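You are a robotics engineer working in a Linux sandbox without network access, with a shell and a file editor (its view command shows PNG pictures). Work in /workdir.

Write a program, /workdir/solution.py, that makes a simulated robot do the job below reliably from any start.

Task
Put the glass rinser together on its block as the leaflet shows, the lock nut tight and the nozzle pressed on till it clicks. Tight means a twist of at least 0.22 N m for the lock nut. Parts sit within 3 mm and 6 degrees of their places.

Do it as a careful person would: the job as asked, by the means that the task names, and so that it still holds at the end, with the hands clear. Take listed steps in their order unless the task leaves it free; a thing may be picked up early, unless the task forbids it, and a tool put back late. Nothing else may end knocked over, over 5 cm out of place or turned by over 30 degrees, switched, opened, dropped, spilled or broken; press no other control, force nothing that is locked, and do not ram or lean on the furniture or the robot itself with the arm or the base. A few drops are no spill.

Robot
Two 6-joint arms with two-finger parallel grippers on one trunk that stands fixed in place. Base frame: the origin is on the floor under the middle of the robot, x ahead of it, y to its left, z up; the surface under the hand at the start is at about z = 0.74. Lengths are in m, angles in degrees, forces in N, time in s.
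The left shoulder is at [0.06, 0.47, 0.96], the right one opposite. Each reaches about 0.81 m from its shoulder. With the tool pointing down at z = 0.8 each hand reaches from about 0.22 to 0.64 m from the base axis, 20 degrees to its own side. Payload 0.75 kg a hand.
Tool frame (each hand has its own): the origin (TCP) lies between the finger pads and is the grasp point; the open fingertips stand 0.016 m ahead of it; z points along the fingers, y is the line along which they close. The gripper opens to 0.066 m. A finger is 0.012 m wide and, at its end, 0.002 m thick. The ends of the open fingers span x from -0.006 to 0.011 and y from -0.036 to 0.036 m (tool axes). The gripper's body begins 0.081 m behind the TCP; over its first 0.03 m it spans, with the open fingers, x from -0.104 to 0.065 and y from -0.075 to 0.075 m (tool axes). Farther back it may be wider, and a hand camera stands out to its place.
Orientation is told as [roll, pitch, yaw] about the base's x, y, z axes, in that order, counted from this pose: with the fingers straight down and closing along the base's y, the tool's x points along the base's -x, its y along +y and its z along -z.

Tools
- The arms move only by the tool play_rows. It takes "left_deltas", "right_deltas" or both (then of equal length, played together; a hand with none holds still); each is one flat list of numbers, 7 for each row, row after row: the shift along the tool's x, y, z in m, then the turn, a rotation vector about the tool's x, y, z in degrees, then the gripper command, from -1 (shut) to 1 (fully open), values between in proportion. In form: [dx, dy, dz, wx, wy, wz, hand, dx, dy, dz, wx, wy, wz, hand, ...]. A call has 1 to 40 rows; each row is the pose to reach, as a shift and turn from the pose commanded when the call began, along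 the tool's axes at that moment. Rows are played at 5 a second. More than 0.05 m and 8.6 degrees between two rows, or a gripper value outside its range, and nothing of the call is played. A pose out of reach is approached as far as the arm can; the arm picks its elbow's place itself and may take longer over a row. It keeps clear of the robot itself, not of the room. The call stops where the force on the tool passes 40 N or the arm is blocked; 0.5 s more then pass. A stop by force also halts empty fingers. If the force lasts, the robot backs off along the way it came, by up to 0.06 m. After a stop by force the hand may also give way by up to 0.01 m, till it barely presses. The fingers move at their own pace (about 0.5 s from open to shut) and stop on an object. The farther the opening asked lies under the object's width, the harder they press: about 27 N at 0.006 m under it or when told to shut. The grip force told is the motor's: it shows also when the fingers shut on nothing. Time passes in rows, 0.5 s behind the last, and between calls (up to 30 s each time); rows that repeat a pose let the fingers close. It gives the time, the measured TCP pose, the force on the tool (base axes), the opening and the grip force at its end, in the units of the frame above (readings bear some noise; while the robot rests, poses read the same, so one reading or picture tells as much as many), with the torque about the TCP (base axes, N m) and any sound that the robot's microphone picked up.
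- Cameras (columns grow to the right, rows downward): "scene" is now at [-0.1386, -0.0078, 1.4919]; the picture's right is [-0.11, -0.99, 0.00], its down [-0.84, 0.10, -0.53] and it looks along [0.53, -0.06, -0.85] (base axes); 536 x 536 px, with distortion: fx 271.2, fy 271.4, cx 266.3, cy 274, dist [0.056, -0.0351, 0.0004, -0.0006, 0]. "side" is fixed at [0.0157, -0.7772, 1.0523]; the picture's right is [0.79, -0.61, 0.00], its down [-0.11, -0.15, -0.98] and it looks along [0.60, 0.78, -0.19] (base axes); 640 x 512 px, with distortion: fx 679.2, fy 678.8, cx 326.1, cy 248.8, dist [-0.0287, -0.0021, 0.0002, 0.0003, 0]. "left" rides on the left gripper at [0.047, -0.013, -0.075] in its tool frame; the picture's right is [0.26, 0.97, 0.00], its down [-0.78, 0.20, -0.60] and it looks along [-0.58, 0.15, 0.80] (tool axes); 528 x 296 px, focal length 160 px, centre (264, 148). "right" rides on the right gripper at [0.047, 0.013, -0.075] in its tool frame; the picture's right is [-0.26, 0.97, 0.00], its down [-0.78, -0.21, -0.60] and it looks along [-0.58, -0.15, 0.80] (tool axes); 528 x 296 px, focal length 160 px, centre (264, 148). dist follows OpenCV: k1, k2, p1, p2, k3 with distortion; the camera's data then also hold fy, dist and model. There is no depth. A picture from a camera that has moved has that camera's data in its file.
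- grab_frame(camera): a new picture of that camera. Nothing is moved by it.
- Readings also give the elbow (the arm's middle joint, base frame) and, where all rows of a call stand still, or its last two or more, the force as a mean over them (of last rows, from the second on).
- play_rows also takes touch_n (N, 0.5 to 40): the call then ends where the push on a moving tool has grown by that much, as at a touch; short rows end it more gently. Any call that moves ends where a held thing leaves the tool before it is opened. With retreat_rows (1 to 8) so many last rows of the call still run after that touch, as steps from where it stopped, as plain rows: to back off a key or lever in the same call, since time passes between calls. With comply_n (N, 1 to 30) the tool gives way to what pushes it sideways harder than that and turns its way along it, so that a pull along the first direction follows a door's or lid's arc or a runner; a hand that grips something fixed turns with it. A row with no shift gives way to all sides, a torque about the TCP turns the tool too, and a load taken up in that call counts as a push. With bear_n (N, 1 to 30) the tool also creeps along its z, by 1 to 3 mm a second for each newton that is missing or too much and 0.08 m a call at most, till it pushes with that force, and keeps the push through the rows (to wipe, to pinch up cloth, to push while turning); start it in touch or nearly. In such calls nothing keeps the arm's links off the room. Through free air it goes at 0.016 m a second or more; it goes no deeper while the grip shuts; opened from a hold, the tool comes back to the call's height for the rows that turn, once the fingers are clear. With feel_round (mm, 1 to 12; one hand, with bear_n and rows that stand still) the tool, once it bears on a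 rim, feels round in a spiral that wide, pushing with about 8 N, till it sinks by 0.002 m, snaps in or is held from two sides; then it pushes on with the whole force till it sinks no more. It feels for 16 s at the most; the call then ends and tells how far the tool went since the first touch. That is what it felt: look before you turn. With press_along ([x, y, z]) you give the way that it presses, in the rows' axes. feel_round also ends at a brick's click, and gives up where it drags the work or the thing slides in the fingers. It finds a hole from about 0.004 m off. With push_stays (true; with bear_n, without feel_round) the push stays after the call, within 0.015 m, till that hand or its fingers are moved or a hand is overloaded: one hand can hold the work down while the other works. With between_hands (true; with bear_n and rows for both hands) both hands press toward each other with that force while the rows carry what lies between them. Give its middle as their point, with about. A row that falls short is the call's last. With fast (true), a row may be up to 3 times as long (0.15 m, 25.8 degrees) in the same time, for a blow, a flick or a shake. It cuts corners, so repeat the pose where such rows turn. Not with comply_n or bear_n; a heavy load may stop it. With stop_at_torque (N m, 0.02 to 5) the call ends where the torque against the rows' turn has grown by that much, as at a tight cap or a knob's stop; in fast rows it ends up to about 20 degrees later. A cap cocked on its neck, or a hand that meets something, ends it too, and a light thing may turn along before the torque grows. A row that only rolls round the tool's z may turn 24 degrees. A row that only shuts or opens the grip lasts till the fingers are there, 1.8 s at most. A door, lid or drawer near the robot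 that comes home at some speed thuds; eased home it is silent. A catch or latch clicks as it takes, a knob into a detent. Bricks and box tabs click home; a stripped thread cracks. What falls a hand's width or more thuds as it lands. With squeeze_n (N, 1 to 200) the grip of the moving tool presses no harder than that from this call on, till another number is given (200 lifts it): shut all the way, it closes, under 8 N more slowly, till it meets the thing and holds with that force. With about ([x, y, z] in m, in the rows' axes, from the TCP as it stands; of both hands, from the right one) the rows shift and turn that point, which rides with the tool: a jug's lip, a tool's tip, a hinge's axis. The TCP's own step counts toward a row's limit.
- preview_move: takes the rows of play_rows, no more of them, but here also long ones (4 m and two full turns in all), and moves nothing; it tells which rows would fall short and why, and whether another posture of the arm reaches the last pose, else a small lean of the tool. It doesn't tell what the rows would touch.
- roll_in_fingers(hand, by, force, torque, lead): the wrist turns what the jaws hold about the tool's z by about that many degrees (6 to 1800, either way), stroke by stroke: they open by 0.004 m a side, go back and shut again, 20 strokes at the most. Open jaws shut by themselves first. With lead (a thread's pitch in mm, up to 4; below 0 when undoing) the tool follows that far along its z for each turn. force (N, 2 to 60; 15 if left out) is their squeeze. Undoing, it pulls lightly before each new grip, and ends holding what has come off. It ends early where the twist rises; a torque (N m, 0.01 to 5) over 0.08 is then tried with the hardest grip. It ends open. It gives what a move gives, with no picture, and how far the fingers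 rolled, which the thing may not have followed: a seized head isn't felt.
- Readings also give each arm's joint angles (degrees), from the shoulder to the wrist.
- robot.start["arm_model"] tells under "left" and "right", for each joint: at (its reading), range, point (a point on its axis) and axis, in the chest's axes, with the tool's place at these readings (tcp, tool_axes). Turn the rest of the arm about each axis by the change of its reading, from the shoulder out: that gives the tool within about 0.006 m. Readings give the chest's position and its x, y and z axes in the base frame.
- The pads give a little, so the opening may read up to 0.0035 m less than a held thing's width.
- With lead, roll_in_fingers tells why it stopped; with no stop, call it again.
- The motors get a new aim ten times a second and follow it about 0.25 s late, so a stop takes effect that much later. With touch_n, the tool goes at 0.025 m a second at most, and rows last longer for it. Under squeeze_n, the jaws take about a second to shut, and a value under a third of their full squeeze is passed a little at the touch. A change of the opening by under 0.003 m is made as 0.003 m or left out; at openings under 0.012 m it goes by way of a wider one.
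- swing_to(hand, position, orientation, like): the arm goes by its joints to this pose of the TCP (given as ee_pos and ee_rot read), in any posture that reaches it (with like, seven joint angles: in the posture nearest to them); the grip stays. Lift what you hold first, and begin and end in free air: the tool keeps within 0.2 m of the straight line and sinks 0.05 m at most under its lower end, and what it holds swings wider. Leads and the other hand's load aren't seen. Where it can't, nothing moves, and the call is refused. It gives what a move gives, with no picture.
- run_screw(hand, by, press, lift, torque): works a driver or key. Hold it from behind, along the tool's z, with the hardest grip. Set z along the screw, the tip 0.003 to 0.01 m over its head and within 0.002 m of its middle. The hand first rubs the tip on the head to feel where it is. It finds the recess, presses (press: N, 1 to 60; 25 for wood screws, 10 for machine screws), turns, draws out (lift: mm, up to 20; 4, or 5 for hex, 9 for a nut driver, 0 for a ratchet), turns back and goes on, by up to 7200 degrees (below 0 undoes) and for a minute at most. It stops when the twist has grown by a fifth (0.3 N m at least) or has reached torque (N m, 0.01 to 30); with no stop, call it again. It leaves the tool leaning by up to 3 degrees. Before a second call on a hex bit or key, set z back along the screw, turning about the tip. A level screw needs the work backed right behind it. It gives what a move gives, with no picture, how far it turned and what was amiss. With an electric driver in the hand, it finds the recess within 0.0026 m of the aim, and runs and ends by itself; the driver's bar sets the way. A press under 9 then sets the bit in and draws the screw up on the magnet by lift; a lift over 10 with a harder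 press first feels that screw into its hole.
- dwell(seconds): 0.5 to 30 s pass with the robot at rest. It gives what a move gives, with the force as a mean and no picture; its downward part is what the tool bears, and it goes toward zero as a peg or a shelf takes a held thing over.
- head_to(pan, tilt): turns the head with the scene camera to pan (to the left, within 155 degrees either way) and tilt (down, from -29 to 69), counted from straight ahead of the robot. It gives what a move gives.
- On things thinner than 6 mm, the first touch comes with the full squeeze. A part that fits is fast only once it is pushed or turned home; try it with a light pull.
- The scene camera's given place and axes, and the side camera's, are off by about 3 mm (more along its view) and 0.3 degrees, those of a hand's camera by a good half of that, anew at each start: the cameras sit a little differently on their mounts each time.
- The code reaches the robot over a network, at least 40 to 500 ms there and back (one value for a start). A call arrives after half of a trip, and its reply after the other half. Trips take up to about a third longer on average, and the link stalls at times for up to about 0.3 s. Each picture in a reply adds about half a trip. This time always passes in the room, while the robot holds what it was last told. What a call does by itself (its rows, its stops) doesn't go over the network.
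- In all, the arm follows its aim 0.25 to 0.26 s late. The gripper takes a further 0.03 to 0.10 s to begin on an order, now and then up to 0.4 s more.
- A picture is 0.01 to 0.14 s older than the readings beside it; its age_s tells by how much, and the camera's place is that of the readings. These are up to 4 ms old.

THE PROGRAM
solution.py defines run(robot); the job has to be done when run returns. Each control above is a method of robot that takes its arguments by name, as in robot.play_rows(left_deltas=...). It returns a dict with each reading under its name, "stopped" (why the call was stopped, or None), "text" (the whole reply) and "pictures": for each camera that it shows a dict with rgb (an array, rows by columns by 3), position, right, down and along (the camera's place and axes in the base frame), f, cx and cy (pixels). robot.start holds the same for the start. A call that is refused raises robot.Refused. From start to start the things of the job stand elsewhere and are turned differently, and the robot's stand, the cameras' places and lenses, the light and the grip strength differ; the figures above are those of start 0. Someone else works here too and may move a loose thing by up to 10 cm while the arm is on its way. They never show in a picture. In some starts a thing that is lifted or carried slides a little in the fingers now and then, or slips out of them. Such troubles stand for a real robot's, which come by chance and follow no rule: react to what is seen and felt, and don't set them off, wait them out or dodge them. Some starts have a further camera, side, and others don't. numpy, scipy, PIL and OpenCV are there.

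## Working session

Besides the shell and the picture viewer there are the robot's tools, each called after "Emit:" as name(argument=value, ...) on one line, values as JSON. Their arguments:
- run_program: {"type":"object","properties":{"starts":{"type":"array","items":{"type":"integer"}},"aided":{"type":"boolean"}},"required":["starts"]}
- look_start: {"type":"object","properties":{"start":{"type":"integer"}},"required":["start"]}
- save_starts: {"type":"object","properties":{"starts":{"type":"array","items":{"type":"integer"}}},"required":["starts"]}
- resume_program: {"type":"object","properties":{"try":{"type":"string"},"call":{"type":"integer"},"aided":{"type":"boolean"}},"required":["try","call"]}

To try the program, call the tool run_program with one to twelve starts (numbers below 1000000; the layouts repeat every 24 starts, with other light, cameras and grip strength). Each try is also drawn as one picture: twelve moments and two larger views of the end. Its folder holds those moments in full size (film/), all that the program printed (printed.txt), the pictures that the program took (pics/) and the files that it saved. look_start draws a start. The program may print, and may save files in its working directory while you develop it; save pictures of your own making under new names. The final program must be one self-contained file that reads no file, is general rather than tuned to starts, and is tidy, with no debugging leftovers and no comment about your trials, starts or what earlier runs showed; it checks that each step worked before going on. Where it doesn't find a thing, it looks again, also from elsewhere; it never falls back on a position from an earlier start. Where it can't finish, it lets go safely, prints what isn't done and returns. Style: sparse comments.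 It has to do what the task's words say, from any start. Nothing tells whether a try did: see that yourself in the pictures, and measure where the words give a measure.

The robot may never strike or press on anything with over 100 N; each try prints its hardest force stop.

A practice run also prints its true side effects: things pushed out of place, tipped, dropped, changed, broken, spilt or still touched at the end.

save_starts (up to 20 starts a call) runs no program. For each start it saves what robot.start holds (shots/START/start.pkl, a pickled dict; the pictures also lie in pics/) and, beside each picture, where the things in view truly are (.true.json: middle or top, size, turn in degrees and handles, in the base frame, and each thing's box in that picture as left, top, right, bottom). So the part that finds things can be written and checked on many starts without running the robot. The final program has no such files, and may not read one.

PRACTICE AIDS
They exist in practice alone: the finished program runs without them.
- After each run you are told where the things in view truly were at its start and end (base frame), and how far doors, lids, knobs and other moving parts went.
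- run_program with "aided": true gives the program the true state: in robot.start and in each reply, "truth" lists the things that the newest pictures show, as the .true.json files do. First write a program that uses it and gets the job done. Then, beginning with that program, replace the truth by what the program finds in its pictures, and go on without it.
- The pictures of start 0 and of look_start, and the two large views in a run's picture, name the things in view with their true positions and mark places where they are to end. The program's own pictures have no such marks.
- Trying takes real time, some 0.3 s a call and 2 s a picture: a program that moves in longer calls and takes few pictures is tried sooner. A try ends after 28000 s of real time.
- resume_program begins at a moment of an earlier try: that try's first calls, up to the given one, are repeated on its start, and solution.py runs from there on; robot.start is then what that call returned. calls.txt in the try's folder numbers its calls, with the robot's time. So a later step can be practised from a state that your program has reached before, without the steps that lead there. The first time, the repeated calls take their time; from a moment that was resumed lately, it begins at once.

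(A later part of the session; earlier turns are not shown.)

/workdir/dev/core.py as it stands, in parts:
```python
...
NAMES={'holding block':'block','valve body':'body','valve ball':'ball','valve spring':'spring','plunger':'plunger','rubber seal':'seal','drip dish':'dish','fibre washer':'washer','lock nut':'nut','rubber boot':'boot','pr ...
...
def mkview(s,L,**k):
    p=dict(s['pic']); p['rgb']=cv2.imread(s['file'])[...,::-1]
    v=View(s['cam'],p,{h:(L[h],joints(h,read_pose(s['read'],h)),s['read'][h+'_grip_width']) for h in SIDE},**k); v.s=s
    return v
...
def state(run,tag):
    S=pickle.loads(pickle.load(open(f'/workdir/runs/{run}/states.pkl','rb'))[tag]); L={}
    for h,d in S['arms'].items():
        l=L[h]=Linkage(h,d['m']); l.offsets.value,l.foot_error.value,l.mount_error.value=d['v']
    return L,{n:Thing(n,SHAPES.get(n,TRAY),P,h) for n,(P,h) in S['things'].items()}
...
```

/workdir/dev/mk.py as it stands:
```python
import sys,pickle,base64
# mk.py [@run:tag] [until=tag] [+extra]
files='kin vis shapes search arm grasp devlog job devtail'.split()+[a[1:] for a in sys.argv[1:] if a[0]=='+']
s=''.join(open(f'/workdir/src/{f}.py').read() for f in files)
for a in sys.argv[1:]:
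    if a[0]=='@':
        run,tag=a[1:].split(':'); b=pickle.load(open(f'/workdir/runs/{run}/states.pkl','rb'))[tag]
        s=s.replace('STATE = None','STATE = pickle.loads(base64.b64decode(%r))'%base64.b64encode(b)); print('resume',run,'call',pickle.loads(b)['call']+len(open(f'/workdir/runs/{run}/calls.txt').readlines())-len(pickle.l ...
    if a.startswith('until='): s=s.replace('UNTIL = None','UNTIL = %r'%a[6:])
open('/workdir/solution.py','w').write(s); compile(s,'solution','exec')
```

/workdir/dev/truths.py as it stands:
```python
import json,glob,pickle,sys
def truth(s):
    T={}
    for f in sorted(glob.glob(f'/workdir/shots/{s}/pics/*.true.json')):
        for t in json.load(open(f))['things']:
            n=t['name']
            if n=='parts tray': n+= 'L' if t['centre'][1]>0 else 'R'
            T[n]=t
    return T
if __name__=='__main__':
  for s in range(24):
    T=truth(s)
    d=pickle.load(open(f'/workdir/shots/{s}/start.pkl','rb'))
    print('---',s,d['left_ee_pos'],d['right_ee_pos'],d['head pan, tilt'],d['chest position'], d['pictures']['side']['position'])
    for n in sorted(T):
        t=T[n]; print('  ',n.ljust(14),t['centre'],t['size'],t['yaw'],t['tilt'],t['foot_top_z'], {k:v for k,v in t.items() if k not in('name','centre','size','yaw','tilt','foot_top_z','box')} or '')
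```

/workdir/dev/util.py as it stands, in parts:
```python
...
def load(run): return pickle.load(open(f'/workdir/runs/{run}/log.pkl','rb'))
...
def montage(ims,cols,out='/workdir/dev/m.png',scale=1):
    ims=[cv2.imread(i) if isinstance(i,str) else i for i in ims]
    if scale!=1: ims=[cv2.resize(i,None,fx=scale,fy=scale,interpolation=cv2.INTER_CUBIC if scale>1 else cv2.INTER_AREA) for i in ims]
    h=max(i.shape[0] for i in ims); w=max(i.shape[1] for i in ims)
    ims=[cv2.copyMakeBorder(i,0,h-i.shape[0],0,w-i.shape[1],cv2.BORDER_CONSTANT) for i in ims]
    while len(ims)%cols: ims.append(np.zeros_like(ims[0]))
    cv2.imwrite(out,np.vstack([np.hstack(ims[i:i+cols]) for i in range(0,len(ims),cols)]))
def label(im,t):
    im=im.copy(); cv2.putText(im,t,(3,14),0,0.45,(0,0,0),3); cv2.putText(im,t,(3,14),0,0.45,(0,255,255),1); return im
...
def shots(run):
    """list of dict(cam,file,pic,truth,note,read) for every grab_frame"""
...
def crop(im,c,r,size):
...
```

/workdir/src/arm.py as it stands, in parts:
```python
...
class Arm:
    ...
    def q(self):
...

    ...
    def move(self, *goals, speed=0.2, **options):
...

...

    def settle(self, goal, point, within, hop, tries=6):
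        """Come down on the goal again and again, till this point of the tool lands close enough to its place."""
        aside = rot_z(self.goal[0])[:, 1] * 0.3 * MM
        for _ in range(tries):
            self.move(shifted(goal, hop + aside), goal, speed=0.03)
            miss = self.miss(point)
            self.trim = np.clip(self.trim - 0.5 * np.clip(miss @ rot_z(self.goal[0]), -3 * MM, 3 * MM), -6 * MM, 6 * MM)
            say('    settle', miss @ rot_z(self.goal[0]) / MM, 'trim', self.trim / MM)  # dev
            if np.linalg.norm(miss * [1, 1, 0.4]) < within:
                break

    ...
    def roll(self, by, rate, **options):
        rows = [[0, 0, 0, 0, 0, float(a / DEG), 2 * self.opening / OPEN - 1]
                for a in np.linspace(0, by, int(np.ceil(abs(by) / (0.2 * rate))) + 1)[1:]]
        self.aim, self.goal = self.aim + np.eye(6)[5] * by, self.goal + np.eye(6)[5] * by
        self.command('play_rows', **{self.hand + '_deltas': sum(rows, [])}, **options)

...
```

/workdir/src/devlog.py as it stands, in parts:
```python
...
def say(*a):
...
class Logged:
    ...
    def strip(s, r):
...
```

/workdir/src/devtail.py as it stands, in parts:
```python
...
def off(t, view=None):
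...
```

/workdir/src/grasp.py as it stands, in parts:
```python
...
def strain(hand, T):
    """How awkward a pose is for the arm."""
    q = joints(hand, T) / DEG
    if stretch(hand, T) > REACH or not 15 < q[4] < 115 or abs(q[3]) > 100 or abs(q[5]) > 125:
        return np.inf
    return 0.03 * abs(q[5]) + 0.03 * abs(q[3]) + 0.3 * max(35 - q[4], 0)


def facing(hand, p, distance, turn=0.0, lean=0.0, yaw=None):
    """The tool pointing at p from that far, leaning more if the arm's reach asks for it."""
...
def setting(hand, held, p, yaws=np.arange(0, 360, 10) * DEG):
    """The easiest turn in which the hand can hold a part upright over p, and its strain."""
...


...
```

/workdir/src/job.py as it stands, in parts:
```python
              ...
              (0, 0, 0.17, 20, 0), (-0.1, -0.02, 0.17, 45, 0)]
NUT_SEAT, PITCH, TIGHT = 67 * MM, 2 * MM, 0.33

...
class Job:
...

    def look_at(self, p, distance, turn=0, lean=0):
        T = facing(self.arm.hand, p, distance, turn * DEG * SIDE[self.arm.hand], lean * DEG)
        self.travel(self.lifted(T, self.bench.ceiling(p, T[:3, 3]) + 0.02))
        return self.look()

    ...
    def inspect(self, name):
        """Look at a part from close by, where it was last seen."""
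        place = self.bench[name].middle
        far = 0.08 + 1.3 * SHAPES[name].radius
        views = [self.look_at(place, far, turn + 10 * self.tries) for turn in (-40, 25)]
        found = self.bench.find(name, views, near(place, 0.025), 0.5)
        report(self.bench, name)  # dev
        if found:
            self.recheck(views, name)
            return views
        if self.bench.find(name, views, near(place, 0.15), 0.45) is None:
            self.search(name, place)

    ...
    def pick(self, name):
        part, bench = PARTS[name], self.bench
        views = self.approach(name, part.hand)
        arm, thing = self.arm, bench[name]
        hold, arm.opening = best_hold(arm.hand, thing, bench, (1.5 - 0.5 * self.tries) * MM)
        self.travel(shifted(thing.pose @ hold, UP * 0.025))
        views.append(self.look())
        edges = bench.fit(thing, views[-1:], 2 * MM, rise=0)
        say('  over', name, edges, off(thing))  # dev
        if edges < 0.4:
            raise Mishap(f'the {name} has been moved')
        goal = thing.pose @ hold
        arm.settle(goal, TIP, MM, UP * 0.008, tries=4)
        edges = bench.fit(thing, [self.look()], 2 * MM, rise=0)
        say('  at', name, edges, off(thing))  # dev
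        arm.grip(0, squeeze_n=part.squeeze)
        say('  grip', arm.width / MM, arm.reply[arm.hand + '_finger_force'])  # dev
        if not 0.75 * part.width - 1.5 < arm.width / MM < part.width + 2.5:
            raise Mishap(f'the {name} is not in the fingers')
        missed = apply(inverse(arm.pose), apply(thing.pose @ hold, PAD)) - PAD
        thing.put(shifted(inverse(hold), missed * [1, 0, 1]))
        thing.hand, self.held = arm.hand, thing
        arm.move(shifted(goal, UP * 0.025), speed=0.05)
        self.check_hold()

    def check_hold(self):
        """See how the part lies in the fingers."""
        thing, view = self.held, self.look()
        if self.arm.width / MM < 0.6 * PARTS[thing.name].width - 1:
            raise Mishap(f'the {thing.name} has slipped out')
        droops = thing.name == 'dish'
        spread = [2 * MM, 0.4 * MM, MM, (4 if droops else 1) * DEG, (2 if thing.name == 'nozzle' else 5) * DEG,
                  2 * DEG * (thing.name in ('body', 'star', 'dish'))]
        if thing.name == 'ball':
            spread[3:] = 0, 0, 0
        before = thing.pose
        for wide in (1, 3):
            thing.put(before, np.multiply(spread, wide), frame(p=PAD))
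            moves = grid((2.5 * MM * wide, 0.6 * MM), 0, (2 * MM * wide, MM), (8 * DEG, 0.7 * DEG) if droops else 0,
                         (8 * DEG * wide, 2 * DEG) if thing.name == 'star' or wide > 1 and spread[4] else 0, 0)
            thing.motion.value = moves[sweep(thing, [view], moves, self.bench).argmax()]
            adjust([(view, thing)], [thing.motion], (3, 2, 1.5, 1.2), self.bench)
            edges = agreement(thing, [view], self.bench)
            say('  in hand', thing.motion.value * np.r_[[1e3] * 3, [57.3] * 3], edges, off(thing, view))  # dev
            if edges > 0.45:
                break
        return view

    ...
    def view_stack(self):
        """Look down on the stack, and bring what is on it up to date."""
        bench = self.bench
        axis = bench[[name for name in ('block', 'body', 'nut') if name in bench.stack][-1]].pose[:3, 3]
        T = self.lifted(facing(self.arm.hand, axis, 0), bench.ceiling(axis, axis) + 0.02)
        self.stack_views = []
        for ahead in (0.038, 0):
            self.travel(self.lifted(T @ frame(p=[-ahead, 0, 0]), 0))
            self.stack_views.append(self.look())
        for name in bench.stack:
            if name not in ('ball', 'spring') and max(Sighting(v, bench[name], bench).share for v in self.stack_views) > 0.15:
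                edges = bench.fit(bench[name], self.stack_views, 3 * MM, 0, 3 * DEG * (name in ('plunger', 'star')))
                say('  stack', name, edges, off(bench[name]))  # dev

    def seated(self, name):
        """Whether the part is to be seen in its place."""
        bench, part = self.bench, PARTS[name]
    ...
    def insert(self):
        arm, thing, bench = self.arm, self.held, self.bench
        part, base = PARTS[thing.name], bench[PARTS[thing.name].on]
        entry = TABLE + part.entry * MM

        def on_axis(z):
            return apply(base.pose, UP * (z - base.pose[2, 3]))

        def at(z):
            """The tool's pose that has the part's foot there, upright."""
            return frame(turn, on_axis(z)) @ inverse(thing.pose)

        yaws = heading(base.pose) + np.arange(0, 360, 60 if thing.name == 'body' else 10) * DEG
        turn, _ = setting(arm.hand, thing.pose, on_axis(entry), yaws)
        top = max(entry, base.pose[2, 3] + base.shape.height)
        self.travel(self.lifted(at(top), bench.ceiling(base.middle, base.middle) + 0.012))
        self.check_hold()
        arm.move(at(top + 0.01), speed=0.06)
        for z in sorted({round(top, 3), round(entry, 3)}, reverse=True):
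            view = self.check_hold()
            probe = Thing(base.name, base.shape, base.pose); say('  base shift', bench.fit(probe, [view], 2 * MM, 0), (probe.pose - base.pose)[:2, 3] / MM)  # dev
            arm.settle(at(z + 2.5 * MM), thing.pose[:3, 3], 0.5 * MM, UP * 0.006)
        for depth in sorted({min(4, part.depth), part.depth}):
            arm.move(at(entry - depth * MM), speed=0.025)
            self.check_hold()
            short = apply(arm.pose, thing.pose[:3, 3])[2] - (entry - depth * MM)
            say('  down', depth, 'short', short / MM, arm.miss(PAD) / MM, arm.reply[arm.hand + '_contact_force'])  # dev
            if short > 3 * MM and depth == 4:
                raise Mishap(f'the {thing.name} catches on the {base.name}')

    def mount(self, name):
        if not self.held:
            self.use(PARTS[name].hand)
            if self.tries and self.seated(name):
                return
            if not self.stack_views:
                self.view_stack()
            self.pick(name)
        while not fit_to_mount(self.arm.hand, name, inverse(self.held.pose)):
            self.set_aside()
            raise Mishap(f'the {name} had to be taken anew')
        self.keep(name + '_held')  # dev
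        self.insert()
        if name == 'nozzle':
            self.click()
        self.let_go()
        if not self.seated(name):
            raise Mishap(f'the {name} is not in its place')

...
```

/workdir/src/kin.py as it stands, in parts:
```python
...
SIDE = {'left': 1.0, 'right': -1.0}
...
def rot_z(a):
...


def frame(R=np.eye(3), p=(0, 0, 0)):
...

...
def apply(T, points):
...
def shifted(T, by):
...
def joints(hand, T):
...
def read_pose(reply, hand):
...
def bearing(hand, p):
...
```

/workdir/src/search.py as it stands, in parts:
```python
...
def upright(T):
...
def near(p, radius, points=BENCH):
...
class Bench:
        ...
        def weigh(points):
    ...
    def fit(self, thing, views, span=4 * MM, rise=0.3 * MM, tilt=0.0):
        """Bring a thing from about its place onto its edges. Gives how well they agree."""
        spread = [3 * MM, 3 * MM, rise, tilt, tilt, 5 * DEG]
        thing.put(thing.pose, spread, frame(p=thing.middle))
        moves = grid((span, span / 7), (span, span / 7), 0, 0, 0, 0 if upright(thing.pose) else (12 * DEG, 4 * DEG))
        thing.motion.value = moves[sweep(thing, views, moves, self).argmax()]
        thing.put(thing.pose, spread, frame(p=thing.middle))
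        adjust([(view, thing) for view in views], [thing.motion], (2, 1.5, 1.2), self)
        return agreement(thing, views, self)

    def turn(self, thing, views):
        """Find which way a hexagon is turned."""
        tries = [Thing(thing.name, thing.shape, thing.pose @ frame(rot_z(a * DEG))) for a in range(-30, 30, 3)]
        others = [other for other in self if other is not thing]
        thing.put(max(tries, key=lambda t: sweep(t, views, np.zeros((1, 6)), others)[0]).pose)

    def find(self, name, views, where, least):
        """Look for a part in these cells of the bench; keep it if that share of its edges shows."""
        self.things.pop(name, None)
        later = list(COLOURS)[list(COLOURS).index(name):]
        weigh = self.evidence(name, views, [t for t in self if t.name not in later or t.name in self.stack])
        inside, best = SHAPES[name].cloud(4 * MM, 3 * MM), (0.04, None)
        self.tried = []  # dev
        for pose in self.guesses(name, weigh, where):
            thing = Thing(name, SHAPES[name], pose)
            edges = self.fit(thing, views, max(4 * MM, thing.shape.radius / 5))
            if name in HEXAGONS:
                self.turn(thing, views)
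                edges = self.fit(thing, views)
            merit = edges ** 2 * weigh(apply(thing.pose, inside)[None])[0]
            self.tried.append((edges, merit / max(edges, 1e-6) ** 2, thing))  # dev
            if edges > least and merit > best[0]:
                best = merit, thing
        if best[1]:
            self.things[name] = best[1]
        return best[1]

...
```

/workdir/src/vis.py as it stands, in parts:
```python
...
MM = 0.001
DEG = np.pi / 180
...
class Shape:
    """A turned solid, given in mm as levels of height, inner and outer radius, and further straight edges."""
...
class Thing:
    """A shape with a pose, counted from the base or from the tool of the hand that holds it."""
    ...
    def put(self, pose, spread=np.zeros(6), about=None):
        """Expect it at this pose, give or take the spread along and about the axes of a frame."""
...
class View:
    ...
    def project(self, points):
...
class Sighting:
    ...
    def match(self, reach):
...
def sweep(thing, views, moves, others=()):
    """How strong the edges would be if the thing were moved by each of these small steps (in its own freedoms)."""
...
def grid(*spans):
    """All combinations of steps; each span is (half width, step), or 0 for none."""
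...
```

```bash
cd /workdir/dev; cat > crops.py <<'E'
# crops.py run part first_call last_call [radius_px] [max] : crops round the true place of a part
from core import *
run,part,a,b=sys.argv[1],sys.argv[2],int(sys.argv[3]),int(sys.argv[4]); r=int(sys.argv[5]) if len(sys.argv)>5 else 40; mx=int(sys.argv[6]) if len(sys.argv)>6 else 12
st=pickle.load(open(f'/workdir/runs/{run}/states.pkl','rb')); L,_=state(run,list(st)[-1]); ims=[]; T=None
for s in shots(run):
    for k,v in s['truth'].items():
        if NAMES.get(k)==part: T=v
    if a<=s['call']<=b and T:
        v=mkview(s,L); c=v.project(np.array(T['centre']))
        if -r<c[0]<v.rgb.shape[1]+r and -r<c[1]<v.rgb.shape[0]+r: ims.append(label(crop(cv2.imread(s['file']),c,r,200),str(s['call'])))
if len(ims)>mx: ims=[ims[int(i)] for i in np.linspace(0,len(ims)-1,mx)]
montage(ims,min(6,len(ims)))
E
python3 crops.py 025_start69 spring 150 260 35 18
```

```text
(no output)
```

View /workdir/dev/m.png

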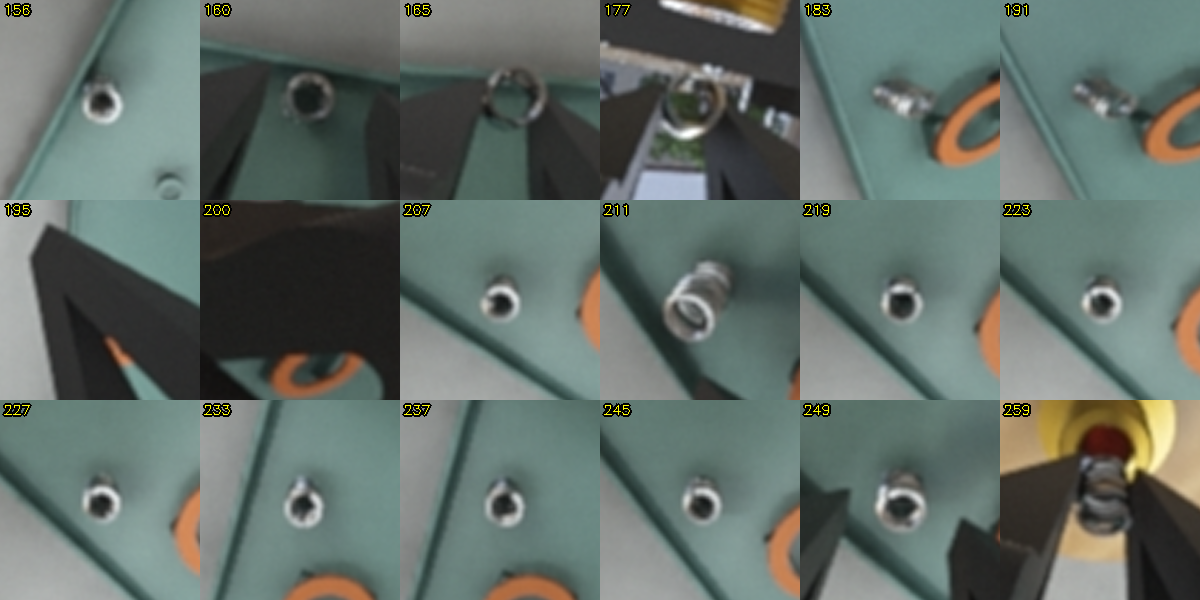

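```bash
cd /workdir; awk '/STATE body 59/,/STATE ball 123/' runs/025_start69/dev.txt | grep -vE "settle|base" | cut -c1-150 | head -24; for s in 60 69; do awk '/settle/{n++; l=$0; next} n{printf "%d ", n; n=0} /STATE/{printf "\n%s: ", $2}' runs/025_start$s/dev.txt | tr '\n' ' '; echo; done
```

```text
STATE body 59 t 148.3
  stack block 0.7482 at [337  -5 760] err [-0.2  0.8 -0.7] tilt 0/0 yawerr -0
  found body at [458 135 769] err [0.2 1.  0.6] tilt 0/0 yawerr 18 85,51 29,41L 28,39L
  hold cost 0.06498 clear, slant, lean, q5, opening, pad 28.35 0 0 2.166 37 [-0.  0. 37.]
  over body 0.6831 at [458 135 769] err [-0.   0.9  0.6] tilt 0/0 yawerr 20
  at body 0.6795 at [458 135 769] err [-0.   0.9  0.6] tilt 0/0 yawerr 16
  grip 23.9 22.3
  in hand [-0.1  0.1  1.4 -0.4 -0.2  0.7] 0.6646 at [457 135 791] err [ 0.3  0.5 -0.2] tilt 0/0 yawerr 16
STATE body_held 75 t 184.3
  in hand [ 0.  -0.  -0.   0.5 -0.1 -1.5] 0.6517 at [336  -5 835] err [-0.   1.2  0.1] tilt 1/0 yawerr 17
  in hand [ 0.   0.  -0.1 -0.4 -0.2  1.1] 0.5901 at [337  -5 812] err [-0.   0.6  0.1] tilt 0/1 yawerr 17
  in hand [-0.   0.  -0.   0.1  0.8 -0.6] 0.6236 at [337  -4 805] err [-0.   0.2 -0.6] tilt 1/2 yawerr 16
  down 4 short 3.358 [0.3 0.2 3.3] [-0.9, 3.3, 2.8]
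MISHAP the body catches on the block
STATE body_held+ 89 t 203.4
  in hand [-0.   0.   0.2  0.6  0.5 -1.5] 0.6099 at [336  -4 834] err [-0.3  0.4 -0.3] tilt 1/1 yawerr 18
  in hand [ 0.   0.  -0.1 -0.3  0.1  1. ] 0.6284 at [336  -2 811] err [ 0.2 -0.5  1.9] tilt 0/1 yawerr 17
  in hand [-0.1 -0.   0.  -0.3  1.4  0.8] 0.6459 at [337  -5 804] err [-0.1  1.1  0.2] tilt 2/2 yawerr 16
  down 4 short 3.183 [0.2 0.1 3.2] [-0.9, 3.8, 4.0]
MISHAP the body catches on the block
STATE body_held++ 103 t 220.9
  in hand [-0.1  0.   0.2  0.4  0.4 -0.9] 0.6411 at [337  -4 834] err [-0.2  1.1  0. ] tilt 1/1 yawerr 17
  in hand [ 0.  -0.  -0.1  0.  -0.1  1.3] 0.6756 at [337  -4 813] err [-0.6  0.9  0.3] tilt 0/0 yawerr 16
  in hand [ 0.   0.  -0.2 -0.3 -0.4  0.9] 0.6775 at [337  -5 804] err [-0.2  0.1 -0.1] tilt 0/1 yawerr 14
 find_the_parts:  bring_the_block_within_reach:  body: 1  body_held: 6  ball: 4  ball_held: 3  spring: 4  spring_held: 6  plunger: 4  plunger_held: 6  seal: 4  seal_held: 3  dish: 2  dish_held: 6  washer: 4  washer_held: 6  nut: 4  nut_held: 6  tighten_the_nut: 
 find_the_parts:  bring_the_block_within_reach:  body: 1  body_held: 6  body_held+: 6  body_held++: 6  ball: 3  ball_held: 6  spring: 1  spring_held: 6 4  spring_held+: 5  plunger: 1  plunger_held: 6  seal: 3  seal_held: 6  dish: 2  dish_held: 6  dish_held+: 4  washer: 4  washer_held: 6  nut: 4  nut_held: 6  tighten_the_nut: 
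```

```bash
cd /workdir; for s in 60 69; do awk '/STATE/{t=$2} /settle/&&t~/held/{sub(/.*settle /,""); sub(/ trim.*/,""); gsub(/ +/," "); printf "%s", $0; n=1; next} n{print " " t; n=0}' runs/025_start$s/dev.txt; done; cat src/exp12.py src/exp13.py src/exp14.py | head -50
```

```text
[-2. -0.4 -1.8][-2.4 -0. -1.7][2.5 0.7 1.7][-0.8 1.5 -1.5][-0.9 -2. -1.5][ 0.2 -0.5 0.5] body_held
[-0. -1. -0.3][ 0.9 -1.9 0. ][ 0.4 -0.2 -0.4] ball_held
[ 0.9 0.5 -0.1][ 0.8 -0.1 0.5][ 0.7 -0.4 -0.2][1.2 0.3 0.5][-1. 0.1 1.8][-0. 1.3 -0.8] spring_held
[0.3 0.6 0.3][-0.6 0. -1.7][ 1.6 -1.7 1.2][ 0.5 -1.5 0.6][-0.4 0.3 -1.7][-1.4 -0.5 -0.6] plunger_held
[ 2.2 -0.6 2.8][ 2.2 -0.5 0.8][ 0.1 -0.3 0.5] seal_held
[ 0.1 -0.6 0.2][ 1.8 -1. 0.3][ 1.2 -0.6 -2. ][ 0.8 -0.9 0.1][-1.4 0.5 -0.5][-0.1 0. 1. ] dish_held
[ 1.7 -1.7 1.2][-0.3 0.4 1. ][0.6 1.2 1. ][ 2.8 -1.1 0.9][-0.2 0.3 -1.1][-0.1 -1. 1.1] washer_held
[1.6 0. 1.8][ 1.5 -1.5 1.1][ 0.1 -0.9 -0.2][-0. 1.3 0. ][-1.2 -0.9 -0.4][ 1.5 -0.2 0.8] nut_held
[-1. 0.7 -2.5][-1.9 0.1 -1.5][-2.1 -0.2 -2.7][1.4 0.1 2.1][ 1.9 -0.1 0.5][-1. 0.4 -2.9] body_held
[-2. -0.5 -2.5][-1.2 -0.5 -2. ][-1.1 0.1 -1.7][1.6 0.2 1.4][ 0. 1.3 -0.2][-1.5 0.5 0.2] body_held+
[-1.2 0.4 -2.8][-1. 0.5 -0.9][-1.2 0. -0.8][-1.1 0.1 -1.8][-2.4 0.2 -0.5][-0.4 -0.2 -0.8] body_held++
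[ 1.1 -0.7 0.9][ 1. -1. 1.2][ 0.8 -0.9 1.1][ 0. -1.7 -0.3][0.4 1.3 0.5][-1.6 1.2 -0.9] ball_held
[2.2 6.1 7.1][1.7 9.3 5.2][0.7 9. 3.7][0.1 7.4 0.9][1.3 5.4 1.8][-0.4 5.2 -0.4] spring_held
[-1. -0.1 -0.4][ 0.7 -0.6 1.1][-4. 0.1 -5. ][1.5 0.6 1.9] spring_held
[-1.4 -0.4 -2.4][ 1.8 -0.5 0.6][0.3 0.5 2. ][ 0.8 -0.1 1.3][ 0.1 0.3 -0.2] spring_held+
[-0.4 -0.5 -0.4][-0.5 -0.3 -0.7][0.8 0.2 0.8][-0.4 0.3 0.9][ 0.9 -0.4 -0.3][ 0.8 -0.4 0.8] plunger_held
[ 0.6 -1.1 0.1][-0.6 -1.2 -1.1][ 0.4 -0.5 0.7][-0.5 0.2 0.2][ 0.5 -0.1 1.1][-0.5 0.5 -2. ] seal_held
[-1.7 0.2 -3.9][-1.4 0.3 -2.3][ 0.7 -0.3 -1.8][ 1.1 -0. 1.2][-0.3 0.2 0.8][-2.1 0.5 -1.5] dish_held
[-2.1 -0.2 -3.3][ 0.6 -0.4 0.6][-0.5 -0.9 -0.8][-0.2 0.1 -0.1] dish_held+
[2.1 1. 2.7][ 0.1 0.5 -0. ][ 1.3 -0.2 1.2][-0.3 -0.4 -1. ][-0.9 -0.5 -0.5][-0.3 -0.5 0.9] washer_held
[ 0.3 0.2 -3.4][-0.1 0.5 -0.9][ 2.2 -0.9 1.8][ 0.3 -0.4 -0.3][ 0. -0.4 2. ][-0.2 -0.5 1.1] nut_held
    def go(s):
        a=s.arms['right']; t=s.T['nozzle']; N=('nozzle','plunger'); T=a.target
        for f in (0,5,10,15): a.follow([shifted(a.target,UP*(a.pose-a.target)[2,3])]*3,f); s.rep(a,'press %d'%f,N)
        a.move(shifted(T,-UP*.002),speed=.02); s.rep(a,'eased',N)
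        for f in (2,6,10,14): a.press(f,f); s.rep(a,'press %d'%f,N)
        a.move(shifted(T,UP*.012),speed=.03); s.rep(a,'off',N); a.settle(shifted(T,UP*.0065),t.pose[:3,3],.5*MM,UP*.008); a.move(T,speed=.02); s.rep(a,'on',N)
        for f in (2,6,10,14,17): a.press(f,f); s.rep(a,'press %d'%f,N)
    def go(s):
        a=s.arms['right']; t=s.T['nozzle']; s.look('right'); N=('nozzle','plunger','star','boot')
        c=s.T['nut'].pose[:3,3]*[1,1,0]; say('axis',c*1e3,tr('nut'))
        for k,(d,f) in enumerate((((0,0),0),((0,0),10),((.002,.002),0))):
            T=tool_pose(c+UP*(.848+TIP[2])+[*d,0],bearing('right',c)); a.grip(.03); a.move(s.above(a,T,.885))
            for yaw in (0,90):
                T2=T@frame(rot_z(yaw*DEG)); a.move(shifted(T2,UP*.008)); a.settle(T2,TIP*[0,0,1],.4*MM,UP*.008); a.grip(0,squeeze_n=15)
                if f: a.press(5,f,f); a.press(5,0,-3)
                s.rep(a,'held',N[:2]); a.grip(.03); s.rep(a,'let go',N)
        a.command('dwell',seconds=20); s.rep(a,'later',N)
        a.grip(0,squeeze_n=15); a.move(shifted(a.target,UP*.006),speed=.02); s.rep(a,'pulled',N+('nut',))
def facing(h,p,d,turn=0,lean=0):
    for le in range(lean,70):
        T=tool_pose(p,bearing(h,p),le*DEG)@frame(rot_z(-turn*DEG),[0,0,-d])
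        if stretch(h,T)<.575: break
    return T
def run(robot):
    robot = Logged(robot)
    try:
        arms={h:Arm(robot,h) for h in SIDE}; look=lambda c:robot.grab_frame(camera=c)
        park={h:tool_pose([.33,.47*SIDE[h],.93],0) for h in SIDE}
        for h,a in arms.items(): a.swing(park[h])
        robot.head_to(pan=0,tilt=52); look('scene')
        for h,a in arms.items():
            c=tpose('tray'+h[0].upper())[:3,3]; b=tpose('block')[:3,3]+UP*.04; st=np.array([.335,.01,.74])
            if h=='left': P=[(c+[-.14,.13,0],.2,0,0),(c+[-.04,.15,0],.18,-35,0),(c+[.09,.15,0],.18,30,10),(c+[-.04,.04,0],.22,-10,15),(c+[.1,-.03,0],.16,15,10),(c+[0,0,0],.17,20,0),(c+[-.1,-.02,0],.17,45,0),(b,.13,-25,10),(st,.13,50,0)]
            else: P=[(c+[-.05,-.05,0],.22,25,10),(c+[.04,0,0],.17,-25,10),(c+[-.09,0,0],.16,-45,0),(b,.13,25,10),(st,.13,-50,0)]
            for p,d,t,le in P: a.move(facing(h,p,d,t,le)); look(h)
            a.move(tool_pose([.3,.2*SIDE[h],.93],0),park[h])
        look('scene')
    except Exception: say(traceback.format_exc())
    finally: robot.save()
```

```bash
cd /workdir/dev; cat > pics.py <<'E'
# pics.py run first last [cols] [max] [scale]
from util import *
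run,a,b=sys.argv[1],int(sys.argv[2]),int(sys.argv[3]); cols=int(sys.argv[4]) if len(sys.argv)>4 else 2; mx=int(sys.argv[5]) if len(sys.argv)>5 else 4; sc=float(sys.argv[6]) if len(sys.argv)>6 else 1
ims=[label(cv2.resize(cv2.imread(s['file']),None,fx=sc,fy=sc,interpolation=cv2.INTER_AREA),str(s['call'])) for s in shots(run) if a<=s['call']<=b]
if len(ims)>mx: ims=[ims[int(i)] for i in np.linspace(0,len(ims)-1,mx)]
montage(ims,cols)
E
python3 pics.py 025_start69 355 372 2 4; awk '/STATE dish 340/,/STATE dish_held 357/' ../runs/025_start69/dev.txt | grep -v settle | tail -7 | cut -c1-150
```

```text
  hold cost 0.0393 clear, slant, lean, q5, opening, pad 5.845 0 0 1.31 16 [ 10.8 -61.3  10. ]
  over dish 0.5868 at [ 592 -272  754] err [ 0.8  1.  -0.2] tilt 0/0
  at dish 0.4848 at [ 592 -272  754] err [ 1.   1.3 -0.2] tilt 0/0
  grip 2.3 33
  in hand [ 1.7  0.2  0.3  3.9  2.  -1.7] 0.25 at [ 587 -276  773] err [ 3.8  3.7 -1.7] tilt 5/4
  in hand [ 2.7  0.1  9.9 -1.   1.4 -1.8] 0.3735 at [ 587 -276  773] err [ 2.7  3.5 -6. ] tilt 2/4
STATE dish_held 357 t 684.7
```

View /workdir/dev/m.png

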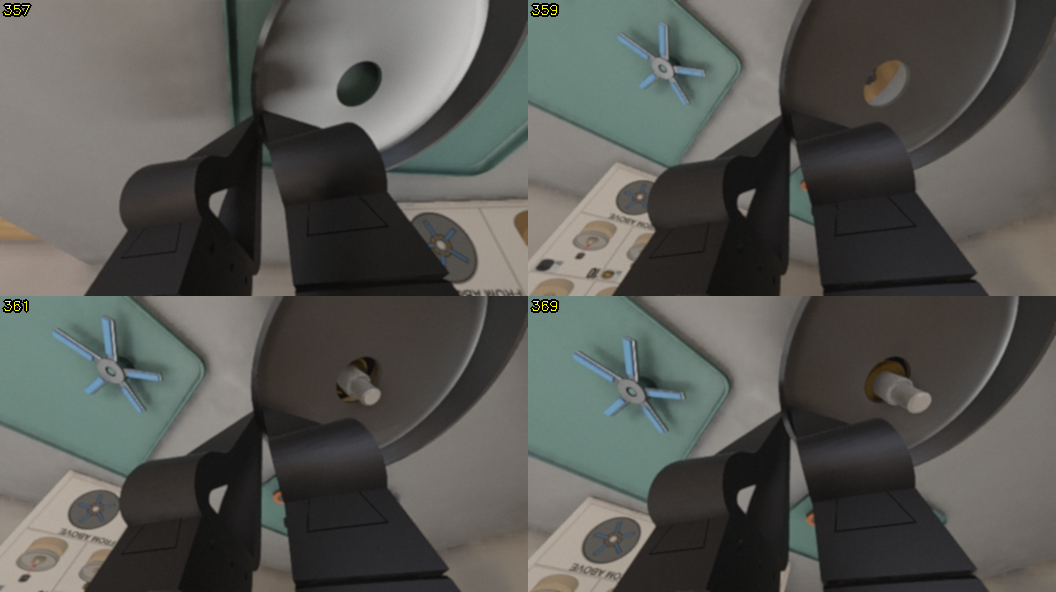

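```bash
cd /workdir/dev; python3 - <<'E'
from util import *
L=load('025_start69'); am=L[0][2]['arm_model']['left']
print([j['range'] for j in am['joints']] if 'joints' in am else am.keys())
for i in (169,170,171): 
    r=L[i][2]
    if 'left_ee_pos' in r: print(r['left_joint angles'], np.degrees(joints('left',read_pose(r,'left'))), np.degrees(L[i][3]['aim']))
E
```

```text
dict_keys(['at', 'range', 'point', 'axis', 'slides', 'tcp', 'tool_axes'])
[38.7, 70.0, 0.0, 36.2, 70.4, 104.4, -110.9] [-38.6725  70.0371  36.1947 -70.4299 104.4245 110.822 ] [-38.7677  78.0832  23.9486 -78.3575 109.4331 106.2374]
[38.3, 69.9, 0.0, 37.0, 70.4, 104.3, -111.2] [-38.295   69.8289  37.1617 -70.4451 104.2553 111.2486] [-38.9156  77.5874  25.2642 -78.1299 109.0663 107.0241]
```

```bash
cd /workdir/dev; python3 - <<'E'
from util import *
L=load('025_start69'); print(L[0][2]['arm_model']['left']['range'])
E
cd /workdir/src; python3 - <<'E'
import re
def sub(f,a,b,n=1):
    s=open(f).read(); assert s.count(a)>=1,(f,a); open(f,'w').write(s.replace(a,b) if n==0 else s.replace(a,b,n))
open('../dev/ed.py','w').write('''def sub(f,a,b):
    f='/workdir/src/'+f+'.py'; s=open(f).read(); assert s.count(a)==1,(f,a,s.count(a)); open(f,'w').write(s.replace(a,b))
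def redef(f,name,new):
    """replace a function or method by name"""
    import re
    f='/workdir/src/'+f+'.py'; L=open(f).read().split('\\n'); i=[k for k,l in enumerate(L) if re.match(r'\\s*def %s\\('%name,l)]; assert len(i)==1,(name,i); i=i[0]
    ind=len(L[i])-len(L[i].lstrip()); j=i+1
    while j<len(L) and (not L[j].strip() or len(L[j])-len(L[j].lstrip())>ind): j+=1
    while not L[j-1].strip(): j-=1
    if not new:
        while j<len(L)-1 and not L[j].strip(): j+=1
    open(f,'w').write('\\n'.join(L[:i]+(new.strip('\\n').split('\\n') if new else [])+L[j:]))
''')
exec(open('../dev/ed.py').read())
sub('arm','int(np.ceil(abs(by) / (0.2 * rate))) + 1)[1:]]','max(int(np.ceil(abs(by) / (0.2 * rate))), 1) + 1)[1:]]')
sub('arm','''        for _ in range(tries):
            self.move(shifted(goal, hop''','''        for k in range(tries):
            self.move(shifted(goal, hop''')
sub('arm','np.linalg.norm(miss * [1, 1, 0.4]) < within:','np.linalg.norm(miss * [1, 1, 0.3]) < within * (1 + 1.5 * (k / tries) ** 2):')
sub('arm','hop, tries=6):','hop, tries=10):')
sub('grasp','or not 15 < q[4] < 115 or','or q[1] > 68 or not 15 < q[4] < 115 or')
sub('search','''        spread = [3 * MM, 3 * MM, rise, tilt, tilt, 5 * DEG]
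''','''        spread = [3 * MM, 3 * MM, rise, tilt, tilt, 5 * DEG * (thing.name in ('star', 'leaflet') or not upright(thing.pose))]
''')
redef('search','turn','''
    def turn(self, thing, views):
        """Find which way a hexagon is turned, by its straight edges alone."""
        levels = thing.shape.levels / MM
        corners = Shape(levels, thing.shape.lines / MM, faint=list(product(range(len(levels)), (0, 1))))
        tries = [Thing(thing.name, corners, thing.pose @ frame(rot_z(a * DEG))) for a in range(-30, 30)]
        others = [other for other in self if other is not thing]
        merit = np.array([sweep(t, views, np.zeros((1, 6)), others)[0] for t in tries])
        thing.put(tries[np.argmax(sum(np.roll(merit, k) for k in range(-2, 3)))].pose)
''')
sub('search','''            merit = edges ** 2 * weigh(apply(thing.pose, inside)[None])[0]
''','''            merit = edges ** 2 * weigh(apply(thing.pose, inside)[None])[0] * (1 if upright(pose) else 0.85)
''')
sub('job','''        views = [self.look_at(place, far, turn + 10 * self.tries) for turn in (-40, 25)]
        found = self.bench.find(name, views, near(place, 0.025), 0.5)
''','''        views = [self.look_at(place, far, turn + 10 * self.tries, lean, aside) for turn, lean, aside in CLOSE_LOOKS]
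        found = self.bench.find(name, views, near(place, 0.025), 0.42)
''')
sub('job','''    def look_at(self, p, distance, turn=0, lean=0):
        T = facing(self.arm.hand, p, distance, turn * DEG * SIDE[self.arm.hand], lean * DEG)
''','''    def look_at(self, p, distance, turn=0, lean=0, aside=0):
        hand = self.arm.hand
        T = facing(hand, p, distance, turn * DEG * SIDE[hand], lean * DEG, bearing(hand, p) + aside * DEG)
''')
sub('job','''NUT_SEAT, PITCH''','''# Close looks at a part: turn, lean, and how far aside from the arm's own bearing the hand leans.
CLOSE_LOOKS = [(0, 25, -40), (0, 25, 40), (0, 0, 0)]
NUT_SEAT, PITCH''')
sub('job','UP * 0.008, tries=4)','UP * 0.008, tries=6)')
sub('job','''                  2 * DEG * (thing.name in ('body', 'star', 'dish'))]''','''                  2 * DEG * (thing.name == 'star')]''')
sub('job','''        before = thing.pose
        for wide in (1, 3):
''','''        before, best = thing.pose, (-1, None)
        for wide in (1, 3):
''')
sub('job','''            moves = grid((2.5 * MM * wide, 0.6 * MM), 0, (2 * MM * wide, MM), (8 * DEG, 0.7 * DEG) if droops else 0,
                         (8 * DEG * wide, 2 * DEG) if thing.name == 'star' or wide > 1 and spread[4] else 0, 0)
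''','''            moves = grid((2.5 * MM * max(wide, 2.5 * droops), 0.6 * MM), 0, (2 * MM * wide, MM), (8 * DEG, 0.7 * DEG) if droops else 0,
                         ((2 if droops else 8) * DEG * wide, 2 * DEG) if thing.name == 'star' or wide > 1 and spread[4] else 0, 0)
''')
sub('job','''            if edges > 0.45:
                break
        return view''','''            if edges > best[0] + 0.08:
                best = edges, thing.pose
            if edges > 0.45:
                break
        thing.put(best[1])
        return view''')
sub('job','''            if short > 3 * MM and depth == 4:''','''            if depth > 3 and short > min(0.8 * depth, depth - 1) * MM:''')
sub('job','''        turn, _ = setting(arm.hand, thing.pose, on_axis(entry), yaws)
''','''        turn, _ = setting(arm.hand, thing.pose, on_axis(entry), yaws + (0, 4, -6, 14, -16)[self.tries] * DEG)
''')
sub('job','        while not fit_to_mount','        if not fit_to_mount')
sub('job','''                say('  stack', name, edges, off(bench[name]))  # dev
''','''                say('  stack', name, edges, off(bench[name]))  # dev
        if bench.stack == ['block']:
            bench.turn(bench['block'], self.stack_views)
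''')
E
python3 ../dev/mk.py @025_start60:tighten_the_nut
```

```text
[[-175.0, 175.0], [-104.0, 70.0], [0.0, 0.0], [2.0, 178.0], [-175.0, 175.0], [-105.0, 126.0], [-175.0, 175.0]]
resume 025_start60 call 331
```

Emit:
resume_program(try="025_start60", call=331, aided=true)

```text
start 60: the program ran to its end; ended at 1384 s after 399 calls; force stops 0; side effects: none; picture: runs/026_start60/film.png
truly, at the start (base frame, m): holding block middle [0.496, -0.068, 0.76], turned -85.0 degrees; valve body middle [0.454, 0.323, 0.765], turned -111.0 degrees; valve ball middle [0.492, 0.159, 0.75], turned 134.0 degrees; valve spring middle [0.563, 0.229, 0.753], turned 156.0 degrees; plunger middle [0.527, 0.314, 0.767], turned 16.0 degrees; rubber seal middle [0.538, 0.157, 0.755], turned -90.0 degrees; drip dish middle [0.593, -0.315, 0.754], turned -90.0 degrees; fibre washer middle [0.538, 0.079, 0.754], turned -90.0 degrees; rubber boot middle [0.511, 0.259, 0.752], turned -90.0 degrees; press star middle [0.472, -0.223, 0.76], turned -90.0 degrees; lock nut middle [0.648, 0.216, 0.75], turned 85.0 degrees; spray nozzle middle [0.463, -0.335, 0.756], turned -90.0 degrees; parts tray middle [0.538, 0.155, 0.748], turned -90.0 degrees; parts tray middle [0.538, -0.275, 0.751], turned -90.0 degrees
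truly, at the end (base frame, m): holding block middle [0.464, -0.06, 0.76], turned -97.0 degrees; valve body middle [0.464, -0.06, 0.791], turned -154.0 degrees; valve ball middle [0.463, -0.059, 0.776], turned 75.0 degrees; valve spring middle [0.463, -0.059, 0.791], turned 125.0 degrees; plunger middle [0.464, -0.06, 0.827], turned -24.0 degrees; rubber seal middle [0.464, -0.059, 0.798], turned -79.0 degrees; drip dish middle [0.464, -0.059, 0.81], turned -57.0 degrees; fibre washer middle [0.463, -0.06, 0.805], turned -115.0 degrees; rubber boot middle [0.464, -0.06, 0.824], turned -56.0 degrees; press star middle [0.465, -0.065, 0.839], turned -79.0 degrees; lock nut middle [0.464, -0.06, 0.813], turned 16.0 degrees; spray nozzle middle [0.465, -0.062, 0.856], turned -44.0 degrees; parts tray middle [0.538, -0.275, 0.751], turned -90.0 degrees; parts tray middle [0.538, 0.155, 0.748], turned -90.0 degrees
```

```bash
cd /workdir; grep -vE "settle|in hand|base shift|stack (dish|washer|body)" runs/026_start60/dev.txt | cut -c1-230
```

```text
STATE tighten_the_nut 0 t 628.1
  nut 0.7791 at [340  -5 821] err [-1.9  0.8  0.2] tilt 0/0
  stroke 150.2 0.11 36.9 None
  nut 0.7887 at [340  -5 819] err [-1.8  0.7  0.5] tilt 0/0
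  twists [ 0.  3.  2. -3. -3.  2.  3.  2. -1. -5.  1.  3.  6.  4.  2.  4.  5. 10. 13. 10.] idle 0.11 <nut [339, -5, 819] [813, 825] t0 y11.0> <body [339, -5, 791] [766, 816] t0 y-150.0> <block [339, -5, 760] [740, 780] t0 y-87.0>
  nut 0.7226 at [339  -5 819] err [-1.   0.8  0.4] tilt 0/0
  stroke 150.3 0.11 35.7 None
  nut 0.7666 at [339  -5 817] err [-1.4  1.   0.7] tilt 0/0
  stroke 150 0.11 36.9 None
  nut 0.795 at [339  -5 815] err [-1.4  0.9  1.2] tilt 0/0
  stroke 150.3 0.12 36.9 None
  nut 0.7947 at [339  -5 814] err [-1.6  0.8  0.4] tilt 0/0
   ! 93 stopped in row 20 (left hand): the torque grew by the amount asked; the commanded pose is now the measured one
  stroke 21.22 -0.08 35.3 stopped in row 20 (left hand): the torque grew by the amount asked; the commanded pose is now the measured one
  nut 0.7287 at [339  -5 813] err [-1.1  0.9  0.3] tilt 0/0
  twists [ 0. 21. 25. 32. 32. 35. 42.] idle 0.11 <nut [339, -5, 813] [807, 819] t0 y19.0> <body [339, -5, 791] [766, 816] t0 y-151.0> <block [339, -5, 760] [740, 780] t0 y-87.0>
  stack plunger 0.6981 at [340  -5 827] err [-1.2  0.7  0. ] tilt 3/3
  stack nut 0.8642 at [339  -5 813] err [-1.2  0.5  0. ] tilt 0/0
STATE boot 119 t 856.1
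  found boot at [511 259 752] err [-2.3  1.3 -0.1] tilt 0/0 91,75 33,54L 32,54L
  hold cost 1.945 clear, slant, lean, q5, opening, pad 5.067 0 0 64.85 39 [0. 0. 9.]
  over boot 0.7847 at [511 259 752] err [-2.5  1.1 -0.1] tilt 0/0
  at boot 0.7355 at [511 259 752] err [-2.4  1.1 -0.1] tilt 0/0
  grip 23.2 5.2
STATE boot_held 133 t 890.4
  down 4 short 0.7343 [-0.3  0.2  0.8] [0.7, -1.1, 2.2]
  down 12 short 0.698 [ 0.  -0.6  0.1] [-2.7, 5.1, 0.2]
  stack plunger 0.7112 at [340  -5 827] err [-0.7 -0.   0. ] tilt 2/2
  stack nut 0.5765 at [339  -5 813] err [-2.9  1.5  0. ] tilt 0/0
  stack boot 0.745 at [340  -5 827] err [-1.6  0.8 -0. ] tilt 0/0
  SEATED? boot edges 0.7589 high 1.078 at [340  -5 827] err [-1.8  0.9  1. ] tilt 1/0
STATE star 163 t 933.6
  stack plunger 0.618 at [340  -5 827] err [-0.8 -0.4  0. ] tilt 2/2
  stack nut 0.5564 at [339  -5 813] err [-3.1 -0.6  0. ] tilt 0/0
  stack boot 0.737 at [340  -5 827] err [-1.8 -0.1 -0. ] tilt 0/0
  found star at [ 472 -223  760] err [1.8 6.8 1. ] tilt 0/0 80,35 50,25 16,15
  hold cost 0.6484 clear, slant, lean, q5, opening, pad 28.55 0 0 -21.61 19 [23. -0.  2.]
  over star 0.6978 at [ 472 -223  760] err [2.1 6.9 1. ] tilt 0/0
  at star 0.6321 at [ 472 -223  760] err [2.2 6.6 1. ] tilt 0/0
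  grip 7.1 21.7
STATE star_held 185 t 984.5
  down 4 short -0.6812 [-0.4 -1.8 -2.3] [1.9, 4.4, 0.3]
  down 14 short 1.584 [-0.5  0.5  2.7] [5.9, 9.2, -1.2]
  stack plunger 0.5776 at [340  -5 827] err [-0.4  0.8  0. ] tilt 3/3
  stack nut 0.4135 at [339  -5 813] err [-2.8  0.1  0. ] tilt 0/0
  stack boot 0.3924 at [340  -5 827] err [ 0.2  1.9 -0. ] tilt 0/0
  stack star 0.7199 at [342  -8 840] err [ 0.6  6.9 -0.7] tilt 2/3
  SEATED? star edges 0.7622 high 1.092 at [342  -8 840] err [0.3 6.8 0.3] tilt 3/3
STATE nozzle 208 t 1017
  found nozzle at [ 463 -335  756] err [-0.4 -1.3 -4.6] tilt 0/0 46,25 42,26 39,23L
  hold cost 0.04895 clear, slant, lean, q5, opening, pad 28.52 0 0 -1.632 29 [0. 0. 9.]
  over nozzle 0.6753 at [ 463 -335  756] err [-0.3 -0.  -4.6] tilt 0/0
  at nozzle 0.7143 at [ 463 -335  756] err [ 0.5 -0.1 -4.6] tilt 0/0
  grip 15.5 22.1
STATE nozzle_held 222 t 1049
  down 4 short 3.852 [0.3 1.1 3.3] [1.8, 1.8, 4.7]
MISHAP the nozzle catches on the plunger
STATE nozzle_held+ 239 t 1074
  down 4 short 1.494 [ 0.9 -0.3  0.7] [3.2, 5.3, 5.4]
STATE click 249 t 1086
  press 2 high 7.777 [ 0.7 -0.5 -0.2] [0.0, -2.5, 4.5] <nozzle [338, -5, 862] [849, 874] t1 y-51.0> <plunger [339, -5, 826] [799, 854] t2 y-31.0>
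  press 4 high 7.567 [ 0.2 -0.5 -0.2] [1.5, -2.5, 6.4] <nozzle [337, -5, 862] [849, 874] t1 y-51.0> <plunger [338, -5, 826] [799, 854] t2 y-31.0>
  press 6 high 6.386 [ 0.4  0.3 -1.2] [3.1, 2.7, 8.5] <nozzle [337, -4, 860] [848, 873] t1 y-51.0> <plunger [338, -4, 826] [799, 853] t2 y-30.0>
  press 8 high 5.477 [ 0.2 -0.1 -0.9] [2.3, 2.4, 13.4] <nozzle [337, -5, 859] [847, 872] t2 y-51.0> <plunger [338, -5, 826] [799, 854] t2 y-30.0>
   ! 258 heard: snap
  press 10 high 1.343 [-0.7 -1.3 -4.1] [1.2, 0.0, 9.2] <nozzle [336, -6, 856] [843, 868] t2 y-51.0> <plunger [338, -5, 826] [799, 854] t4 y-31.0>
  stack nut 0.4902 at [339  -5 813] err [-1.1 -0.5  0. ] tilt 0/0
  stack boot 0.5409 at [339  -5 827] err [-0.3 -0.3 -0. ] tilt 0/5
  stack star 0.6935 at [338  -9 840] err [ 1.   6.6 -0.7] tilt 2/2
  stack nozzle 0.5269 at [338  -6 856] err [ 1.  -0.8 -4.8] tilt 0/2
  SEATED? nozzle edges 0.48 high -13.94 at [338  -6 856] err [  1.9  -0.8 -18.7] tilt 0/2
STATE stand_the_nozzle_upright 266 t 1103
  lean [ 1.1 -1.3]
  stack nut 0.3799 at [339  -5 813] err [-2.3 -0.2  0. ] tilt 0/0
  stack boot 0.5102 at [339  -5 824] err [-0.9  0.1  3. ] tilt 0/0
  stack star 0.6593 at [340  -9 839] err [0.4 7.  0.6] tilt 2/2
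  stack nozzle 0.6509 at [341  -6 856] err [-2.1 -0.3 -4.8] tilt 0/3
  lean [ 2.2 -1. ]
  stack nut 0.4653 at [339  -5 813] err [-0.7  0.   0. ] tilt 0/0
  stack boot 0.4315 at [339  -5 824] err [ 2.3 -0.7  3. ] tilt 0/0
  stack star 0.394 at [340  -9 839] err [-2.   8.9  0.5] tilt 1/2
  stack nozzle 0.7096 at [341  -6 856] err [-1.6  0.  -4.8] tilt 0/2
  lean [ 1.2 -1. ]
  stack nut 0.4184 at [339  -5 813] err [-0.8 -0.6  0. ] tilt 0/0
  stack boot 0.5382 at [339  -5 824] err [-0.9  0.3  3. ] tilt 0/0
  stack star 0.6069 at [340  -9 839] err [0.  6.4 0.6] tilt 2/2
  stack nozzle 0.7838 at [340  -6 856] err [-1.3 -0.7 -4.8] tilt 0/2
  lean [ 0.5 -1.1]
  stack nut 0.3939 at [339  -5 813] err [-2.8 -0.1  0. ] tilt 0/0
  stack boot 0.3924 at [339  -5 824] err [ 1.6 -2.1  3. ] tilt 0/0
  stack star 0.6753 at [341  -9 839] err [-0.5  6.6  0.6] tilt 3/3
  stack nozzle 0.6923 at [341  -6 856] err [-2.  -0.4 -4.8] tilt 0/3
STATE put_the_block_back 388 t 1333
  corner [336.2 -67.2 740. ] <block [346, -57, 760] [740, 780] t0 y-84.0> <nut [346, -56, 813] [807, 819] t0 y25.0>
   ! 394 right hand out of reach, approached as far as the arm can: row 30 (row 30: the arm would meet the robot's body; short by 0.006 m and 0.0 degrees)
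  home [494.7 -67.2 740. ] <block [464, -60, 760] [740, 780] t0 y-97.0> <nut [464, -60, 813] [807, 819] t0 y16.0>
wall 826 sim 1383.7
```

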